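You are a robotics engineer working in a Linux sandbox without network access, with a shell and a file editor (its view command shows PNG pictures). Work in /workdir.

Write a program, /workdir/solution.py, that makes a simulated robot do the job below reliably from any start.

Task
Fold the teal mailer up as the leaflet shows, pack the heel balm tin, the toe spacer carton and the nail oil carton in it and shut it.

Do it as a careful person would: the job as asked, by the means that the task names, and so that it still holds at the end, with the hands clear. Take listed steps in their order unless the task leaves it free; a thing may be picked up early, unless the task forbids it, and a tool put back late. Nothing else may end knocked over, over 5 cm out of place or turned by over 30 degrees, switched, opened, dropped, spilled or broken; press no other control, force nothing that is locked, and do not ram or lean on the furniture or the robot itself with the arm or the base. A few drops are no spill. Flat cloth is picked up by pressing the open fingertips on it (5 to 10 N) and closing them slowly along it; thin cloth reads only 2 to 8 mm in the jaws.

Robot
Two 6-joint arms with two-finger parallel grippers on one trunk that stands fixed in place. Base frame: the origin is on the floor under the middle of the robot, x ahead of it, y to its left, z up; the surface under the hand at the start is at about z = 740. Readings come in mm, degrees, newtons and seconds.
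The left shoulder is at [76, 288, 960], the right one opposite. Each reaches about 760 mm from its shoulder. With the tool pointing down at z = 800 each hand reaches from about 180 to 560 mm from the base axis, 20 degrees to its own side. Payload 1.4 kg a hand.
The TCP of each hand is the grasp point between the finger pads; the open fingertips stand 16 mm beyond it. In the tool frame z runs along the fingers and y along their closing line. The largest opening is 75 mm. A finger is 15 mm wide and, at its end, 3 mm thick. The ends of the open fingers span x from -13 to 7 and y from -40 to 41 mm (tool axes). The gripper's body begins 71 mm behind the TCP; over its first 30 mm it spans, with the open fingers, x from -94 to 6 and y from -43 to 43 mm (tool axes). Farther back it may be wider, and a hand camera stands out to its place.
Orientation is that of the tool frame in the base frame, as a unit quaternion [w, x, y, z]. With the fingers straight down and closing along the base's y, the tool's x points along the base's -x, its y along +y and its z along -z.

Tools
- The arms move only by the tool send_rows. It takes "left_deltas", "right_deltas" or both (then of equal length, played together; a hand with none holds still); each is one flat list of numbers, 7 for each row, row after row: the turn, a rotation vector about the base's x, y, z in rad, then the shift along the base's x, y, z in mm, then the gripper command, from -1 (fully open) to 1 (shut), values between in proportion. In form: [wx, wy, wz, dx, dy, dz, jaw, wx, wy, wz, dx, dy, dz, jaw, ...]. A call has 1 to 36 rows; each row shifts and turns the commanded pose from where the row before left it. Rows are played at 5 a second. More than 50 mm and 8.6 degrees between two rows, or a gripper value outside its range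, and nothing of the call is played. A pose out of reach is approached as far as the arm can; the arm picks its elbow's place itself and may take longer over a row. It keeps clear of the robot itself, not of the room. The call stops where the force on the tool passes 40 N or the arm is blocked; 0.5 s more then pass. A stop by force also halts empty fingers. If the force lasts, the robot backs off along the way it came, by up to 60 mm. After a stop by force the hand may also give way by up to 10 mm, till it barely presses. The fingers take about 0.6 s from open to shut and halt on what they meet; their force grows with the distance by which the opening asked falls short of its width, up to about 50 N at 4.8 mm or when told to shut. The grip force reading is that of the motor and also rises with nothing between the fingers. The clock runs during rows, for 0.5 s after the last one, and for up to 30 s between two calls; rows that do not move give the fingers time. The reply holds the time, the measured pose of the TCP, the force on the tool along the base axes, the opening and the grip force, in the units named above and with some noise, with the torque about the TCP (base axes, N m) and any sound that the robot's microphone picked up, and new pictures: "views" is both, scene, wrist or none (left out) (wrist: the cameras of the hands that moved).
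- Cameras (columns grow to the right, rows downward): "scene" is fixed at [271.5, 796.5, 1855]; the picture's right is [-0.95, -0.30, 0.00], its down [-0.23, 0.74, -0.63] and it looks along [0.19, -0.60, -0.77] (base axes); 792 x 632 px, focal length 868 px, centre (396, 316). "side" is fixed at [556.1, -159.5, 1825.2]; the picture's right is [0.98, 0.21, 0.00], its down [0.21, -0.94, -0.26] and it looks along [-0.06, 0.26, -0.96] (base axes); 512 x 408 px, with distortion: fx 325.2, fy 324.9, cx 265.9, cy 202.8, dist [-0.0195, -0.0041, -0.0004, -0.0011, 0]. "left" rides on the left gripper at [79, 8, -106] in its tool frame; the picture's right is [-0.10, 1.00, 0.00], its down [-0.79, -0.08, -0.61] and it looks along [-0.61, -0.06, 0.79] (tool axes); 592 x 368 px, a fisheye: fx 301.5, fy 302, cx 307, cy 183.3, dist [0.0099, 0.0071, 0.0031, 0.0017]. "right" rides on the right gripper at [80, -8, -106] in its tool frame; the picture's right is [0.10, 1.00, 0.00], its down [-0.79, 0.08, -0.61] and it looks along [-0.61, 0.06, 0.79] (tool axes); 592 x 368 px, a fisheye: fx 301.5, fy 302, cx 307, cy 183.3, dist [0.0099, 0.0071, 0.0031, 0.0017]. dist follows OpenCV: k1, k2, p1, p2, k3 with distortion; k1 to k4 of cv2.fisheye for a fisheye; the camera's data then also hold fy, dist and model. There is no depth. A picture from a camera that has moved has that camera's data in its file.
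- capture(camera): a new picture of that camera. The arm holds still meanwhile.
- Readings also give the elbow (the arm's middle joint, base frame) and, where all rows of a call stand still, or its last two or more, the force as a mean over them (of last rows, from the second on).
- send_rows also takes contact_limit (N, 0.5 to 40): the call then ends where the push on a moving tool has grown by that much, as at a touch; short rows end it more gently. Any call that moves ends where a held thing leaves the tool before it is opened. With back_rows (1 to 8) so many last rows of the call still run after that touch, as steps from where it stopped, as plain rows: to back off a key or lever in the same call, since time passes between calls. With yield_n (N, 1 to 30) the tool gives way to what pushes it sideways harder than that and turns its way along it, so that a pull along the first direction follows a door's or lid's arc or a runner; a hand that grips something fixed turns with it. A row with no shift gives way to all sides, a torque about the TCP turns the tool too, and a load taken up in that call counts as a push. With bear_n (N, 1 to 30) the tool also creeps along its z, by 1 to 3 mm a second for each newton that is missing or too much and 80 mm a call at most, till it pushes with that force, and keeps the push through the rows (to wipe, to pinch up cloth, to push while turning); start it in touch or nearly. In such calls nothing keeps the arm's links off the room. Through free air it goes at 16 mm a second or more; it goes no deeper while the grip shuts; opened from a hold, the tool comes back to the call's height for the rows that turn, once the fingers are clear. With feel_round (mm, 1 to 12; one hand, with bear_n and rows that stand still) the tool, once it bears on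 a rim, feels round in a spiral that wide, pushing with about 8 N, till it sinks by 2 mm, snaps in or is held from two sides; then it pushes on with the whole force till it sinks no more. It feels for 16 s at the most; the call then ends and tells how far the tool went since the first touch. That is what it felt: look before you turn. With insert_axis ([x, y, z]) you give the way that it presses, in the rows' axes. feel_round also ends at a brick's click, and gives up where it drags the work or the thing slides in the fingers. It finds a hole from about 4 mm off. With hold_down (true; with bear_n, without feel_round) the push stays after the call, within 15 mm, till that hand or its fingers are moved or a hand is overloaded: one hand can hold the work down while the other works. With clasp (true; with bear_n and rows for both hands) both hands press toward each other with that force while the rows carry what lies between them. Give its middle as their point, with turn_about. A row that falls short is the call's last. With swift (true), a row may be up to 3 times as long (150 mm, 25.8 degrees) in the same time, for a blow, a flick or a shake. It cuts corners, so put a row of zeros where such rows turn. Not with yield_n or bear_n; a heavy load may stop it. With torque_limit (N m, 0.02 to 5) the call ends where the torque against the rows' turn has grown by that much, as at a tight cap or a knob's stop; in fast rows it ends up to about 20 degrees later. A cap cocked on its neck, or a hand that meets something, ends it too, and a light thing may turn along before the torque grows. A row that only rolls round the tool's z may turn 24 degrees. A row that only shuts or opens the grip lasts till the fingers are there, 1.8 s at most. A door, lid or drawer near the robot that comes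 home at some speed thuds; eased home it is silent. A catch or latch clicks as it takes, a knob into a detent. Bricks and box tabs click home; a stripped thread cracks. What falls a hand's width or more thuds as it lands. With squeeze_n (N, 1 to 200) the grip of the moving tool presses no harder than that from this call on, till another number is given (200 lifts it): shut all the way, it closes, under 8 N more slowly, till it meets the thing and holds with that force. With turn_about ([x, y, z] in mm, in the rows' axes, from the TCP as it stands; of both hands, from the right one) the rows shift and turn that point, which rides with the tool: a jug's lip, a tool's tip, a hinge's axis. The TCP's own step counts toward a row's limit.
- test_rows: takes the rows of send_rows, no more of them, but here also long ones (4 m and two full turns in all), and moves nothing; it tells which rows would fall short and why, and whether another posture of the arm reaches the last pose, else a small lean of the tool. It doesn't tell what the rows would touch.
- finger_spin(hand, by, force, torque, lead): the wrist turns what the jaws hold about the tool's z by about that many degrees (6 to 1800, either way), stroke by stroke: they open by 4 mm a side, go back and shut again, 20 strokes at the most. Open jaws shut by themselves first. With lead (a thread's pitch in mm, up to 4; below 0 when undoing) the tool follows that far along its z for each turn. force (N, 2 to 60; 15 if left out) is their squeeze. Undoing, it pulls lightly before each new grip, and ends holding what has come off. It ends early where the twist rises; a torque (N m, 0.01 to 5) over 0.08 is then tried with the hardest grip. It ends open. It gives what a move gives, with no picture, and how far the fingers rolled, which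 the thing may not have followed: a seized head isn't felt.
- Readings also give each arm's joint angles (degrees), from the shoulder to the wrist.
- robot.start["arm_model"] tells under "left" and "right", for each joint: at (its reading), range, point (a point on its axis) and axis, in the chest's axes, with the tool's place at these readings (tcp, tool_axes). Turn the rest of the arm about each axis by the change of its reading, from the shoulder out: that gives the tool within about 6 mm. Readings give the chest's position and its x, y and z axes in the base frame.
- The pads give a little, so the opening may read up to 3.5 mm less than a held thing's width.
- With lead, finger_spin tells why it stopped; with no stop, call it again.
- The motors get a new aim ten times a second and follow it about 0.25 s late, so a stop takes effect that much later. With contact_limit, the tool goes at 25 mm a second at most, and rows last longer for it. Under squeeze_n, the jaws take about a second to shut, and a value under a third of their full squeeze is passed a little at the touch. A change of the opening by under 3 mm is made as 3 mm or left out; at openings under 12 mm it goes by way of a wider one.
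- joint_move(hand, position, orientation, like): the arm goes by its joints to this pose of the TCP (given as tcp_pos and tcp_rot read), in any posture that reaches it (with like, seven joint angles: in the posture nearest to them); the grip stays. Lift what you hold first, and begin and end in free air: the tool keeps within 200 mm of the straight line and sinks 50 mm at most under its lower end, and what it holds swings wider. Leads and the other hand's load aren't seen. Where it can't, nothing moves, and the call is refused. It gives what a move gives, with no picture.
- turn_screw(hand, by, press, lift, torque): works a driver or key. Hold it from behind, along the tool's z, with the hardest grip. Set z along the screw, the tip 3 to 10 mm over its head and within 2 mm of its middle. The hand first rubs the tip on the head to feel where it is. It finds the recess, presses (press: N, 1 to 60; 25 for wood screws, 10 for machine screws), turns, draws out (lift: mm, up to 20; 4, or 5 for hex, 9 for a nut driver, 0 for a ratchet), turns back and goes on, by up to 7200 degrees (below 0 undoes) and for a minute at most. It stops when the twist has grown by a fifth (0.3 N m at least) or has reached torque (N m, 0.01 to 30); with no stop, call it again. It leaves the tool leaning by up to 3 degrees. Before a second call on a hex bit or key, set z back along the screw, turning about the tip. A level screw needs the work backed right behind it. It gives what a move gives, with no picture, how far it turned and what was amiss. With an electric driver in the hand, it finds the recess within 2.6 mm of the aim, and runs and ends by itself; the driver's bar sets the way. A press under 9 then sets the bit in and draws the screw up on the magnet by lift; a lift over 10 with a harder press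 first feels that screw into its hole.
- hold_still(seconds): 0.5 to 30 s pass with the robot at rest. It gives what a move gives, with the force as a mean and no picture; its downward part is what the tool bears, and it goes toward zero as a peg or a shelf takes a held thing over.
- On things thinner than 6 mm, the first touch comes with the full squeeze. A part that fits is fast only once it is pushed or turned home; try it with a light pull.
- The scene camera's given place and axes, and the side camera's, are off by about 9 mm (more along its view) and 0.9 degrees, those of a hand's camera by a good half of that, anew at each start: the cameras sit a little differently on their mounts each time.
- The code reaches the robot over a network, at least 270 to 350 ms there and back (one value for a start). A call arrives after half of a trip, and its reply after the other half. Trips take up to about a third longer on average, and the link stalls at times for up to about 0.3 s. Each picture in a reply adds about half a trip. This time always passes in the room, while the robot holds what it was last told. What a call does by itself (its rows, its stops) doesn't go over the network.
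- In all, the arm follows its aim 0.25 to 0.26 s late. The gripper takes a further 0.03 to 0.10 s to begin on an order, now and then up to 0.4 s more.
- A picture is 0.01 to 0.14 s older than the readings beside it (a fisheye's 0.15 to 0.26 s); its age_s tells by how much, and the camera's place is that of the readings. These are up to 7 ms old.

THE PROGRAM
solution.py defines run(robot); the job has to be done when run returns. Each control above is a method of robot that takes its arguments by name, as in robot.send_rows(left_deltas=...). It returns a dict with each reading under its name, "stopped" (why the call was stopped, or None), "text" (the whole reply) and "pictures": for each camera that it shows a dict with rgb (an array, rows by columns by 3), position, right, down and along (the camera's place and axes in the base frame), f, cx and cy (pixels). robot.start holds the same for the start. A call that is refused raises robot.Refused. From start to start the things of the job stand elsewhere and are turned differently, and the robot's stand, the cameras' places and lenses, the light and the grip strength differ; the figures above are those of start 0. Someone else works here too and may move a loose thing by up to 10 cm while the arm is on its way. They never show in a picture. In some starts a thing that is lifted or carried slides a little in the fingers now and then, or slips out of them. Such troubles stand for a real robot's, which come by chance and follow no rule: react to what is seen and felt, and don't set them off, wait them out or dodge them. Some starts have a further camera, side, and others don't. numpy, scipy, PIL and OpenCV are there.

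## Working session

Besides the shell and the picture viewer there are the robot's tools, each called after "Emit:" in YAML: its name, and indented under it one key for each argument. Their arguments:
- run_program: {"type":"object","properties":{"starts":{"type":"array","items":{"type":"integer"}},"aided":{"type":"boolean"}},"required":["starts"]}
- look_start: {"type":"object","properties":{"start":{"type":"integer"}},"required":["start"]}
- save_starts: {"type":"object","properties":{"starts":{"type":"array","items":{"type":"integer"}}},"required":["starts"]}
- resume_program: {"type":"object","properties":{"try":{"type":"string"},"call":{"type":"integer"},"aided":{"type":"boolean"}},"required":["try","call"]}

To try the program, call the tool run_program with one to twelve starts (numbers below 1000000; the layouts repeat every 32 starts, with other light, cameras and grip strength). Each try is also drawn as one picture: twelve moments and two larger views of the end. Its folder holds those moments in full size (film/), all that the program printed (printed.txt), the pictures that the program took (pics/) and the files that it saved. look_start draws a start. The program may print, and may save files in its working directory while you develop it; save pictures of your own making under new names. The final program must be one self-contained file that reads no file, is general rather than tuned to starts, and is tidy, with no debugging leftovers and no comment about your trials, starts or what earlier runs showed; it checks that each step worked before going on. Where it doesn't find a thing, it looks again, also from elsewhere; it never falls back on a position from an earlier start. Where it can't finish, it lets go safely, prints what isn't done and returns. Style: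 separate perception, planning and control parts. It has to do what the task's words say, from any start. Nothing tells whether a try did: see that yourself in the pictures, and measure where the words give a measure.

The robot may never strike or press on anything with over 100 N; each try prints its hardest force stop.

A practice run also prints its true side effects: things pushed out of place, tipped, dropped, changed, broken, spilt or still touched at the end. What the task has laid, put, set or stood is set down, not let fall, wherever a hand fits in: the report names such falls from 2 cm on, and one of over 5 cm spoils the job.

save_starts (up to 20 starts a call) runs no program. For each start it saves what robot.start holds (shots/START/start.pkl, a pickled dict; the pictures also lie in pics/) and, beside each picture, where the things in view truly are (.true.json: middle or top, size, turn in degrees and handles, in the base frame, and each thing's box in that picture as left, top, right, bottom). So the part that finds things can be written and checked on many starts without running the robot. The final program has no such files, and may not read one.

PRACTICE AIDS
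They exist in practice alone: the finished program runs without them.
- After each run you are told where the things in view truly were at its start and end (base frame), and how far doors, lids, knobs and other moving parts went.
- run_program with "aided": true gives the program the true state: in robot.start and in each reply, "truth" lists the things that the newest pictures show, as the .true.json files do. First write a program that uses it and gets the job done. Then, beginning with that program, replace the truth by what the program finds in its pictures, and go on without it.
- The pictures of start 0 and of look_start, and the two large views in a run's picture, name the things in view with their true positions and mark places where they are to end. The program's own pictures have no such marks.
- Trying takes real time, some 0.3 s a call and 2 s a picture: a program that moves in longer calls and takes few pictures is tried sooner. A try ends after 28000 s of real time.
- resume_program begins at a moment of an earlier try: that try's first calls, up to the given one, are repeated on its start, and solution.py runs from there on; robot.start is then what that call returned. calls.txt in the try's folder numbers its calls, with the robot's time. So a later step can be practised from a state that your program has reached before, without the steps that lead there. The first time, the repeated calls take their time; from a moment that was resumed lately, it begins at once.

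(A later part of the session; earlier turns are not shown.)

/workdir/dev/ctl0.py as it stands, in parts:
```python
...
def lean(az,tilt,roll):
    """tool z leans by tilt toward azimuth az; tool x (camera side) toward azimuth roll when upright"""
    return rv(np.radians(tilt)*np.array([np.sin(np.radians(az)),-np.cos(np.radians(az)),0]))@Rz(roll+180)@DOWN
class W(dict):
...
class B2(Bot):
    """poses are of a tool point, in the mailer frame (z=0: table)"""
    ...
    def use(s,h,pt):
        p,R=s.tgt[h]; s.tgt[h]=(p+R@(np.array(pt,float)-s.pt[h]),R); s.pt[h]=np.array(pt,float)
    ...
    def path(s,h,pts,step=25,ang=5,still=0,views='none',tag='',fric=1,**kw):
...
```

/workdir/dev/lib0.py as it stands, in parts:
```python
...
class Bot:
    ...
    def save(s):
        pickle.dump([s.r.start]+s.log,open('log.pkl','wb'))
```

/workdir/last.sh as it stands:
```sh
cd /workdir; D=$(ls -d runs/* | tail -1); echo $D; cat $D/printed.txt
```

View /workdir/v/a.png

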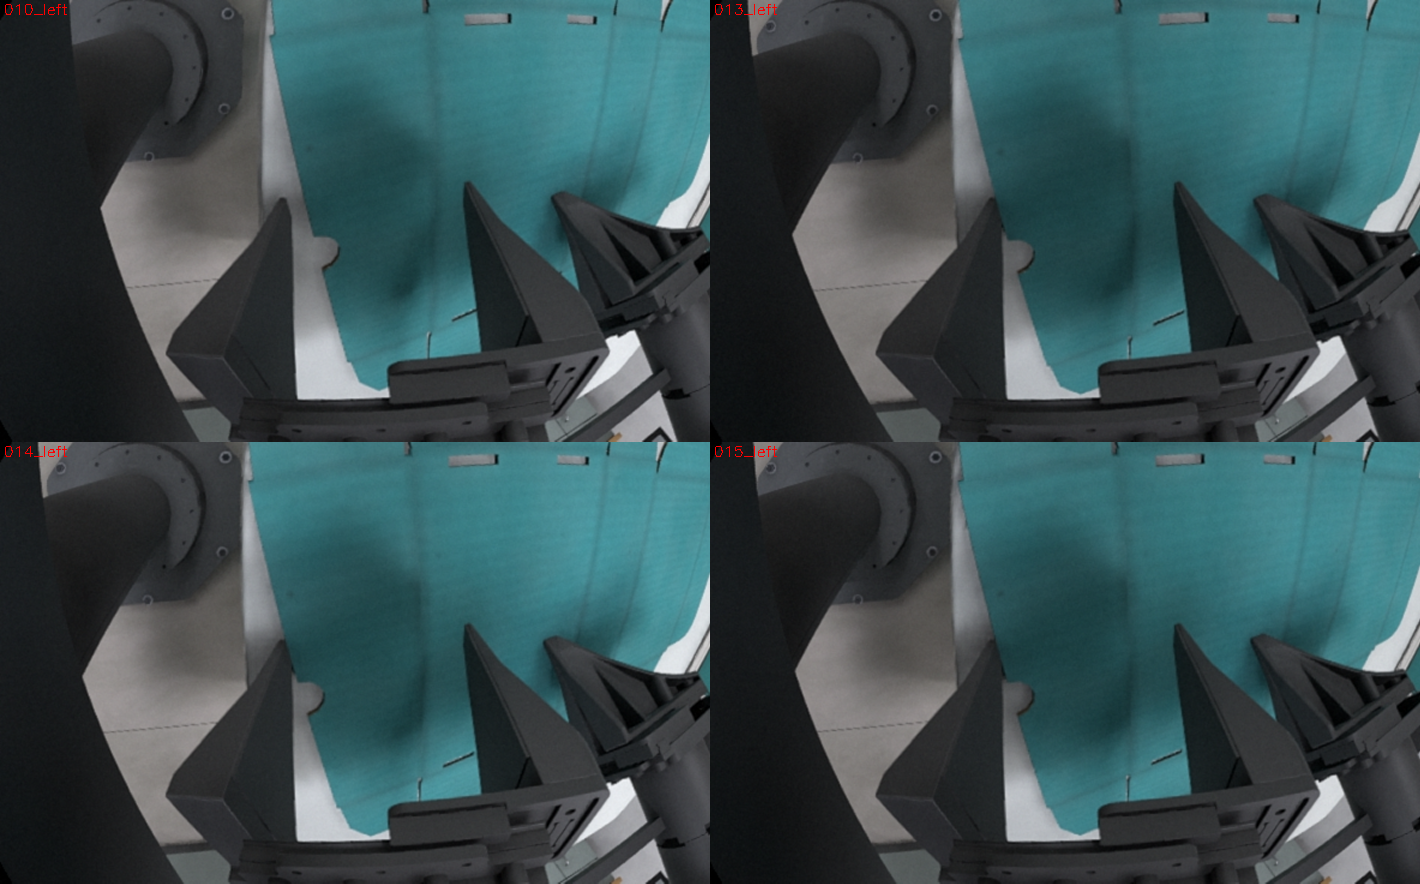

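```bash
cd /workdir && cat > dev/e6.py <<'EOF'
def ang(r,name):
    for t in r.get('truth',[]):
        if t['name']=='teal mailer '+name: return t['now']
def run(robot):
    b=B2(robot)
    R=lean(0,6,90)
    b.use('left',[0,37.5*np.sign(-R[0,1]),16])
    b.path('left',W([-110,60,100],R))
    b.path('right',W([35,-10,30],lean(90,30,180),j=1),still=1)
    b.path('right',[W([35,-10,3],step=6),W(F=[0,0,-16])],still=1)
    for N in (5,9):
        b.path('left',[W([-132,-22,25],F=[0,0,0]),W([-132,-22,6],step=3)])
        b.path('left',[W([-132,-22,2],step=2),W(F=[0,0,-1])])
        b.path('left',[W([-124,-22,2],F=[3,0,-1],n=4),W(F=[N,0,0],n=3)],views='wrist')
        pts=[]
        for a in (3,6,10,15,20,25,30):
            c,s=np.cos(np.radians(a)),np.sin(np.radians(a))
            pts.append(W([-61.5-63*c,-22,3+63*s],F=[N*c,0,-N*s*.5]))
        r=b.path('left',pts,views='wrist')
        if (ang(r,'front wall') or 0)>15: break
        b.path('left',W([-132,-22,35],F=[0,0,0]),views='wrist')
    b.save()
EOF
cat dev/lib0.py dev/kin.py dev/ctl0.py dev/e6.py > solution.py
```

```text
(no output)
```

Emit:
run_program:
  starts: [0]
  aided: true

```text
start 0: the program ran to its end; ended at 29 s after 13 calls; force stops 0; side effects: parcel is still touched; picture: runs/009_start0/film.png
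truly, at the start (base frame, mm): teal mailer middle [357.0, 34.0, 741.0], turned -76.0 degrees; heel balm tin middle [579.0, -226.0, 756.0], turned 132.0 degrees; teal mailer inside top [360.0, 35.0, 743.0], turned -76.0 degrees; toe spacer carton middle [524.0, -285.0, 756.0], turned 137.0 degrees; nail oil carton middle [473.0, -340.0, 757.0], turned 142.0 degrees; teal mailer front wall middle [266.0, 12.0, 741.0], turned to 0.0 degrees (shut 90.0, open 0.0); teal mailer left outer wall middle [325.0, 165.0, 741.0], turned to 0.0 degrees (shut 90.0, open 0.0); teal mailer left front ear middle [237.0, 136.0, 741.0], turned to -0.0 degrees (shut 90.0, open 0.0); teal mailer back wall middle [447.0, 56.0, 741.0], turned to -0.0 degrees (shut 90.0, open 0.0); teal mailer left wall top middle [316.0, 199.0, 741.0], turned to 0.0 degrees (shut 90.0, open 0.0); teal mailer left back ear middle [415.0, 180.0, 741.0], turned to 0.0 degrees (shut 90.0, open 0.0); teal mailer left inner wall middle [308.0, 232.0, 741.0], turned to 0.0 degrees (shut 90.0, open 0.0); teal mailer right outer wall middle [389.0, -97.0, 741.0], turned to 0.0 degrees (shut 90.0, open 0.0); teal mailer right front ear middle [298.0, -111.0, 741.0], turned to -0.0 degrees (shut 90.0, open 0.0); teal mailer right inner wall middle [405.0, -164.0, 741.0], turned to 0.0 degrees (shut 90.0, open 0.0); teal mailer right back ear middle [476.0, -68.0, 741.0], turned to 0.0 degrees (shut 90.0, open 0.0)
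truly, at the end (base frame, mm): teal mailer middle [357.0, 34.0, 741.0], turned -76.0 degrees; heel balm tin middle [579.0, -226.0, 756.0], turned 132.0 degrees; teal mailer inside top [361.0, 35.0, 743.0], turned -76.0 degrees; toe spacer carton middle [524.0, -285.0, 756.0], turned 137.0 degrees; nail oil carton middle [473.0, -340.0, 757.0], turned 142.0 degrees; teal mailer front wall middle [267.0, 12.0, 741.0], turned to -0.0 degrees (shut 90.0, open 0.0); teal mailer back wall middle [447.0, 56.0, 741.0], turned to 0.0 degrees (shut 90.0, open 0.0); teal mailer right outer wall middle [389.0, -97.0, 741.0], turned to 0.0 degrees (shut 90.0, open 0.0); teal mailer right back ear middle [476.0, -68.0, 741.0], turned to 0.0 degrees (shut 90.0, open 0.0); teal mailer right front ear middle [298.0, -111.0, 741.0], turned to 0.0 degrees (shut 90.0, open 0.0); teal mailer left front ear middle [237.0, 136.0, 742.0], turned to -0.0 degrees (shut 90.0, open 0.0); teal mailer lid middle [536.0, 78.0, 741.0], turned to -0.0 degrees (shut 90.0, open 0.0); teal mailer right wall top middle [397.0, -131.0, 742.0], turned to -0.0 degrees (shut 90.0, open 0.0); teal mailer left outer wall middle [325.0, 165.0, 741.0], turned to 0.0 degrees (shut 90.0, open 0.0); teal mailer left back ear middle [415.0, 180.0, 741.0], turned to 0.0 degrees (shut 90.0, open 0.0); teal mailer right lid wing middle [564.0, -34.0, 741.0], turned to 0.0 degrees (shut 90.0, open 0.0)
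truly, parts that move: teal mailer front wall turns from 90 (shut) to 0 (open) degrees: 0 at the start, 0 to 0 on the way, -0 at the end; teal mailer left outer wall turns from 90 (shut) to 0 (open) degrees: 0 at the start, 0 to 0 on the way, 0 at the end; teal mailer left front ear turns from 90 (shut) to 0 (open) degrees: -0 at the start, -0 to -0 on the way, -0 at the end; teal mailer back wall turns from 90 (shut) to 0 (open) degrees: -0 at the start, -0 to -0 on the way, 0 at the end; teal mailer left wall top turns from 90 (shut) to 0 (open) degrees: 0 at the start, 0 to 0 on the way, -0 at the end; teal mailer left back ear turns from 90 (shut) to 0 (open) degrees: 0 at the start, 0 to 0 on the way, 0 at the end; teal mailer left inner wall turns from 90 (shut) to 0 (open) degrees: 0 at the start, 0 to 0 on the way, 0 at the end; teal mailer right outer wall turns from 90 (shut) to 0 (open) degrees: 0 at the start, 0 to 0 on the way, 0 at the end
 [-109.3   61.8   99.8] err [ 0.7  1.8 -0.2] [ 0.2  0.  -0.1] F [ 2.1 -5.7 -0.1] w 75.0 
2  r at [34.8 -8.4 31.8] err [-0.2  1.6  1.8] [-0.  -0.1 -0.1] F [-2.4 -1.2  0.7] w 0.0 
3  r at [ 31.6 -11.1  -2.4] err [-3.4 -1.1 -5.4] [-0.8  0.7  0.1] F [-1.1 -1.9 18.7] w 0.0 
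4  l at [-111.6   57.2   97.8] err [0. 0. 0.] [0. 0. 0.] F [-0.3  2.1  0.4] w 75.0 ['left hand out of reach, approached as far as the arm can: row 1 (row 1: the arm would meet the other arm; short by 19.0 mm and 1.0 degrees)']
5  l at [-113.2   55.7   91. ] err [0. 0. 0.] [0. 0. 0.] F [-0.8  2.9 -0.2] w 75.0 ['left hand out of reach, approached as far as the arm can: row 3 (row 3: the arm would meet the other arm; short by 3.0 mm and 0.0 degrees)']
6  l at [-101.4   -1.9   16.4] err [22.6 20.1 14.4] [ 4.8 -5.2  2.1] F [-4.6 11.4  9.6] w 75.0 
       M [357.0, 34.0, 741.0] 14.0 0
7  l at [-101.7   -2.1   16.7] err [0. 0. 0.] [0. 0. 0.] F [-4.1  9.7  7.2] w 75.0 ['left hand out of reach, approached as far as the arm can: row 1 (row 1: the arm would meet the other arm; short by 9.0 mm and 0.0 degrees)']
       M [357.0, 34.0, 741.0] 14.0 0
8  l at [-101.8   -2.1   16.7] err [0. 0. 0.] [0. 0. 0.] F [-3.   8.5  8.4] w 75.0 ['left hand out of reach, approached as far as the arm can: row 1 (row 1: the arm would meet the other arm; short by 26.0 mm and 1.0 degrees)']
       M [357.0, 34.0, 741.0] 14.0 0
9  l at [-101.8   -2.1   16.7] err [0. 0. 0.] [0. 0. 0.] F [-3.1  9.   7.4] w 75.0 ['left hand out of reach, approached as far as the arm can: row 1 (row 1: the arm would meet the other arm; short by 21.0 mm and 1.0 degrees)']
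10  l at [-113.    -9.    11.1] err [19.  13.   9.1] [ 2.1 -3.1  4.3] F [ 0.9 16.1 11.9] w 75.0 
11  l at [-106.3   -5.1   12.3] err [0. 0. 0.] [0. 0. 0.] F [-5.8 15.8 11.8] w 75.0 ['left hand out of reach, approached as far as the arm can: row 5 (row 5: the arm would meet the other arm; short by 9.0 mm and 2.0 degrees)']
       M [357.0, 34.0, 741.0] 14.0 0
12  l at [-106.4   -5.1   12.3] err [0. 0. 0.] [0. 0. 0.] F [-4.4 14.9 11.8] w 75.0 ['left hand out of reach, approached as far as the arm can: row 1 (row 1: the arm would meet the other arm; short by 8.0 mm and 2.0 degrees)']
       M [357.0, 34.0, 741.0] 14.0 0
13  l at [-106.4   -5.1   12.3] err [0. 0. 0.] [0. 0. 0.] F [-5.3 15.5 11.3] w 75.0 ['left hand out of reach, approached as far as the arm can: row 1 (row 1: the arm would meet the other arm; short by 26.0 mm and 1.0 degrees)']
       M [357.0, 34.0, 741.0] 14.0 0
```

```bash
cd /workdir; sh last.sh
```

```text
runs/009_start0
1  l at [-109.3   61.8   99.8] err [ 0.7  1.8 -0.2] [ 0.2  0.  -0.1] F [ 2.1 -5.7 -0.1] w 75.0 
2  r at [34.8 -8.4 31.8] err [-0.2  1.6  1.8] [-0.  -0.1 -0.1] F [-2.4 -1.2  0.7] w 0.0 
3  r at [ 31.6 -11.1  -2.4] err [-3.4 -1.1 -5.4] [-0.8  0.7  0.1] F [-1.1 -1.9 18.7] w 0.0 
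4  l at [-111.6   57.2   97.8] err [0. 0. 0.] [0. 0. 0.] F [-0.3  2.1  0.4] w 75.0 ['left hand out of reach, approached as far as the arm can: row 1 (row 1: the arm would meet the other arm; short by 19.0 mm and 1.0 degrees)']
5  l at [-113.2   55.7   91. ] err [0. 0. 0.] [0. 0. 0.] F [-0.8  2.9 -0.2] w 75.0 ['left hand out of reach, approached as far as the arm can: row 3 (row 3: the arm would meet the other arm; short by 3.0 mm and 0.0 degrees)']
6  l at [-101.4   -1.9   16.4] err [22.6 20.1 14.4] [ 4.8 -5.2  2.1] F [-4.6 11.4  9.6] w 75.0 
       M [357.0, 34.0, 741.0] 14.0 0
7  l at [-101.7   -2.1   16.7] err [0. 0. 0.] [0. 0. 0.] F [-4.1  9.7  7.2] w 75.0 ['left hand out of reach, approached as far as the arm can: row 1 (row 1: the arm would meet the other arm; short by 9.0 mm and 0.0 degrees)']
       M [357.0, 34.0, 741.0] 14.0 0
8  l at [-101.8   -2.1   16.7] err [0. 0. 0.] [0. 0. 0.] F [-3.   8.5  8.4] w 75.0 ['left hand out of reach, approached as far as the arm can: row 1 (row 1: the arm would meet the other arm; short by 26.0 mm and 1.0 degrees)']
       M [357.0, 34.0, 741.0] 14.0 0
9  l at [-101.8   -2.1   16.7] err [0. 0. 0.] [0. 0. 0.] F [-3.1  9.   7.4] w 75.0 ['left hand out of reach, approached as far as the arm can: row 1 (row 1: the arm would meet the other arm; short by 21.0 mm and 1.0 degrees)']
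10  l at [-113.    -9.    11.1] err [19.  13.   9.1] [ 2.1 -3.1  4.3] F [ 0.9 16.1 11.9] w 75.0 
11  l at [-106.3   -5.1   12.3] err [0. 0. 0.] [0. 0. 0.] F [-5.8 15.8 11.8] w 75.0 ['left hand out of reach, approached as far as the arm can: row 5 (row 5: the arm would meet the other arm; short by 9.0 mm and 2.0 degrees)']
       M [357.0, 34.0, 741.0] 14.0 0
12  l at [-106.4   -5.1   12.3] err [0. 0. 0.] [0. 0. 0.] F [-4.4 14.9 11.8] w 75.0 ['left hand out of reach, approached as far as the arm can: row 1 (row 1: the arm would meet the other arm; short by 8.0 mm and 2.0 degrees)']
       M [357.0, 34.0, 741.0] 14.0 0
13  l at [-106.4   -5.1   12.3] err [0. 0. 0.] [0. 0. 0.] F [-5.3 15.5 11.3] w 75.0 ['left hand out of reach, approached as far as the arm can: row 1 (row 1: the arm would meet the other arm; short by 26.0 mm and 1.0 degrees)']
       M [357.0, 34.0, 741.0] 14.0 0
```

```bash
cd /workdir && cat > dev/e6.py <<'EOF'
import time
def ang(r,name):
    for t in r.get('truth',[]):
        if t['name']=='teal mailer '+name: return t['now']
def run(robot):
    t0=time.time()
    b=B2(robot)
    R=lean(-90,6,0)
    b.use('left',[0,37.5*np.sign(R[1,1]),16])
    b.path('left',W([0,245,80],R))
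    b.path('right',W([0,-10,30],lean(90,30,0),j=1),still=1)
    b.path('right',[W([0,-10,3],step=6),W(F=[0,0,-14])],still=1)
    print(time.time()-t0)
    for N in (3,6,9):
        b.path('left',[W([0,243,25],F=[0,0,0]),W([0,243,4],step=3)])
        b.path('left',[W([0,243,0],step=2),W(F=[0,0,-1])])
        print(time.time()-t0)
        b.path('left',[W([0,234.7,0],F=[0,-3,-1],n=4),W(F=[0,-N,0],n=3)],views='wrist')
        print(time.time()-t0)
        pts=[]
        for a in (2,4,6,9,12,15,18):
            c,s=np.cos(np.radians(a)),np.sin(np.radians(a))
            pts.append(W([0,130+104.7*c,1+104.7*s],F=[0,-N*c,-N*s*.5]))
        r=b.path('left',pts,views='wrist')
        if (ang(r,'left outer wall') or 0)+(ang(r,'left inner wall') or 0)>8: break
        b.path('left',W([0,243,45],F=[0,0,0]),views='wrist')
    b.save()
EOF
cat dev/lib0.py dev/kin.py dev/ctl0.py dev/e6.py > solution.py
```

```text
(no output)
```

Emit:
run_program:
  starts: [0]
  aided: true

```text
start 0: the program ran to its end; ended at 33 s after 18 calls; force stops 0; side effects: none; picture: runs/010_start0/film.png
truly, at the start (base frame, mm): teal mailer middle [357.0, 34.0, 741.0], turned -76.0 degrees; heel balm tin middle [579.0, -226.0, 756.0], turned 132.0 degrees; teal mailer inside top [360.0, 35.0, 743.0], turned -76.0 degrees; toe spacer carton middle [524.0, -285.0, 756.0], turned 137.0 degrees; nail oil carton middle [473.0, -340.0, 757.0], turned 142.0 degrees; teal mailer front wall middle [266.0, 12.0, 741.0], turned to 0.0 degrees (shut 90.0, open 0.0); teal mailer left outer wall middle [325.0, 165.0, 741.0], turned to 0.0 degrees (shut 90.0, open 0.0); teal mailer left front ear middle [237.0, 136.0, 741.0], turned to -0.0 degrees (shut 90.0, open 0.0);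 teal mailer back wall middle [447.0, 56.0, 741.0], turned to -0.0 degrees (shut 90.0, open 0.0); teal mailer left wall top middle [316.0, 199.0, 741.0], turned to 0.0 degrees (shut 90.0, open 0.0); teal mailer left back ear middle [415.0, 180.0, 741.0], turned to 0.0 degrees (shut 90.0, open 0.0); teal mailer left inner wall middle [308.0, 232.0, 741.0], turned to 0.0 degrees (shut 90.0, open 0.0); teal mailer right outer wall middle [389.0, -97.0, 741.0], turned to 0.0 degrees (shut 90.0, open 0.0); teal mailer right front ear middle [298.0, -111.0, 741.0], turned to -0.0 degrees (shut 90.0, open 0.0); teal mailer right inner wall middle [405.0, -164.0, 741.0], turned to 0.0 degrees (shut 90.0, open 0.0); teal mailer right back ear middle [476.0, -68.0, 741.0], turned to 0.0 degrees (shut 90.0, open 0.0)
truly, at the end (base frame, mm): teal mailer middle [357.0, 34.0, 741.0], turned -76.0 degrees; heel balm tin middle [579.0, -226.0, 756.0], turned 132.0 degrees; teal mailer inside top [360.0, 35.0, 743.0], turned -76.0 degrees; toe spacer carton middle [524.0, -285.0, 756.0], turned 137.0 degrees; nail oil carton middle [473.0, -340.0, 757.0], turned 142.0 degrees; teal mailer left inner wall middle [308.0, 232.0, 741.0], turned to 0.0 degrees (shut 90.0, open 0.0); teal mailer left wall top middle [316.0, 199.0, 741.0], turned to 0.0 degrees (shut 90.0, open 0.0); teal mailer left outer wall middle [325.0, 165.0, 741.0], turned to 0.0 degrees (shut 90.0, open 0.0); teal mailer left back ear middle [415.0, 180.0, 741.0], turned to 0.0 degrees (shut 90.0, open 0.0); teal mailer left front ear middle [237.0, 136.0, 741.0], turned to -0.0 degrees (shut 90.0, open 0.0); teal mailer right outer wall middle [389.0, -97.0, 741.0], turned to 0.0 degrees (shut 90.0, open 0.0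); teal mailer right front ear middle [298.0, -111.0, 741.0], turned to -0.0 degrees (shut 90.0, open 0.0); teal mailer right wall top middle [397.0, -131.0, 741.0], turned to 0.0 degrees (shut 90.0, open 0.0); teal mailer right inner wall middle [405.0, -164.0, 741.0], turned to 0.0 degrees (shut 90.0, open 0.0); teal mailer front wall middle [266.0, 12.0, 741.0], turned to 0.0 degrees (shut 90.0, open 0.0); teal mailer right back ear middle [476.0, -68.0, 741.0], turned to 0.0 degrees (shut 90.0, open 0.0)
truly, parts that move: teal mailer front wall turns from 90 (shut) to 0 (open) degrees: 0 at the start, 0 to 0 on the way, 0 at the end; teal mailer left outer wall turns from 90 (shut) to 0 (open) degrees: 0 at the start, 0 to 0 on the way, 0 at the end; teal mailer left front ear turns from 90 (shut) to 0 (open) degrees: -0 at the start, -0 to -0 on the way, -0 at the end; teal mailer back wall turns from 90 (shut) to 0 (open) degrees: -0 at the start, -0 to -0 on the way, -0 at the end; teal mailer left wall top turns from 90 (shut) to 0 (open) degrees: 0 at the start, 0 to 0 on the way, 0 at the end; teal mailer left back ear turns from 90 (shut) to 0 (open) degrees: 0 at the start, 0 to 0 on the way, 0 at the end; teal mailer left inner wall turns from 90 (shut) to 0 (open) degrees: 0 at the start, 0 to 0 on the way, 0 at the end; teal mailer right outer wall turns from 90 (shut) to 0 (open) degrees: 0 at the start, 0 to 0 on the way, 0 at the end
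 as far as the arm can: row 1 (row 1: joint 6 at its end (1 is at the shoulder); short by 7.0 mm and 1.0 degrees)']
       M [357.0, 34.0, 741.0] 14.0 0
39.46640968322754
LIMIT left [-17.4 222.1  20.9] [  22.6   13.   141.1   24.8   84.  -117.5] 0.537065723272562
LIMIT left [-11.6 226.3  15.5] [  20.9   14.6  140.8   23.6   84.  -119.1] -1.1032051503880496
LIMIT left [ -5.8 230.5  10.1] [  19.3   16.2  140.5   22.4   83.9 -120.7] -2.7120923140098085
LIMIT left [  0.  234.6   4.7] [  17.8   17.9  140.1   21.3   83.8 -122.3] -4.288025727147954
LIMIT left [  0.  234.6   4.7] [  17.8   17.9  140.1   21.3   83.8 -122.3] -4.288025727147954
LIMIT left [  0.  234.4   8.3] [  17.8   17.1  139.9   22.3   83.8 -122.2] -4.249698461378287
LIMIT left [  0.  234.4   8.3] [  17.8   17.1  139.9   22.3   83.8 -122.2] -4.249698461378287
LIMIT left [  0.  234.1  11.9] [  17.9   16.3  139.7   23.3   83.8 -122.2] -4.185942497381248
LIMIT left [  0.  234.1  11.9] [  17.9   16.3  139.7   23.3   83.8 -122.2] -4.185942497381248
LIMIT left [  0.  233.4  17.4] [  18.    15.2  139.3   24.8   83.8 -122. ] -4.043051289982955
LIMIT left [  0.  233.4  17.4] [  18.    15.2  139.3   24.8   83.8 -122. ] -4.043051289982955
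LIMIT left [  0.  232.4  22.8] [  18.2   14.2  138.8   26.3   83.8 -121.8] -3.844299465910325
LIMIT left [  0.  232.4  22.8] [  18.2   14.2  138.8   26.3   83.8 -121.8] -3.844299465910325
LIMIT left [  0.  231.1  28.1] [  18.4   13.2  138.3   27.8   83.8 -121.6] -3.5909674178683986
LIMIT left [  0.  231.1  28.1] [  18.4   13.2  138.3   27.8   83.8 -121.6] -3.5909674178683986
LIMIT left [  0.  229.6  33.4] [  18.8   12.3  137.7   29.3   83.9 -121.3] -3.284679243573592
17  l at [-17.7 219.4  18.8] err [0. 0. 0.] [0. 0. 0.] F [-1.1  0.3  1.4] w 75.0 ['left hand out of reach, approached as far as the arm can: row 1 (row 1: joint 6 at its end (1 is at the shoulder); short by 14.0 mm and 3.0 degrees)']
       M [357.0, 34.0, 741.0] 14.0 0
LIMIT left [-17.7 219.4  18.8] [  22.5   13.5  141.    24.3   83.2 -117.5] 0.5098030985703588
LIMIT left [ -8.8 231.2  31.9] [  18.9   10.9  139.8   28.5   83.  -121.1] -3.0604397988611822
LIMIT left [  0. 243.  45.] [  15.4    8.7  138.2   32.7   82.9 -124.6] -6.603389414348143
18  l at [-16.9 219.8  20. ] err [0. 0. 0.] [0. 0. 0.] F [ 1.5 -1.  -1.7] w 75.0 ['left hand out of reach, approached as far as the arm can: row 1 (row 1: joint 6 at its end (1 is at the shoulder); short by 19.0 mm and 1.0 degrees)']
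       M [357.0, 34.0, 741.0] 14.0 0
```

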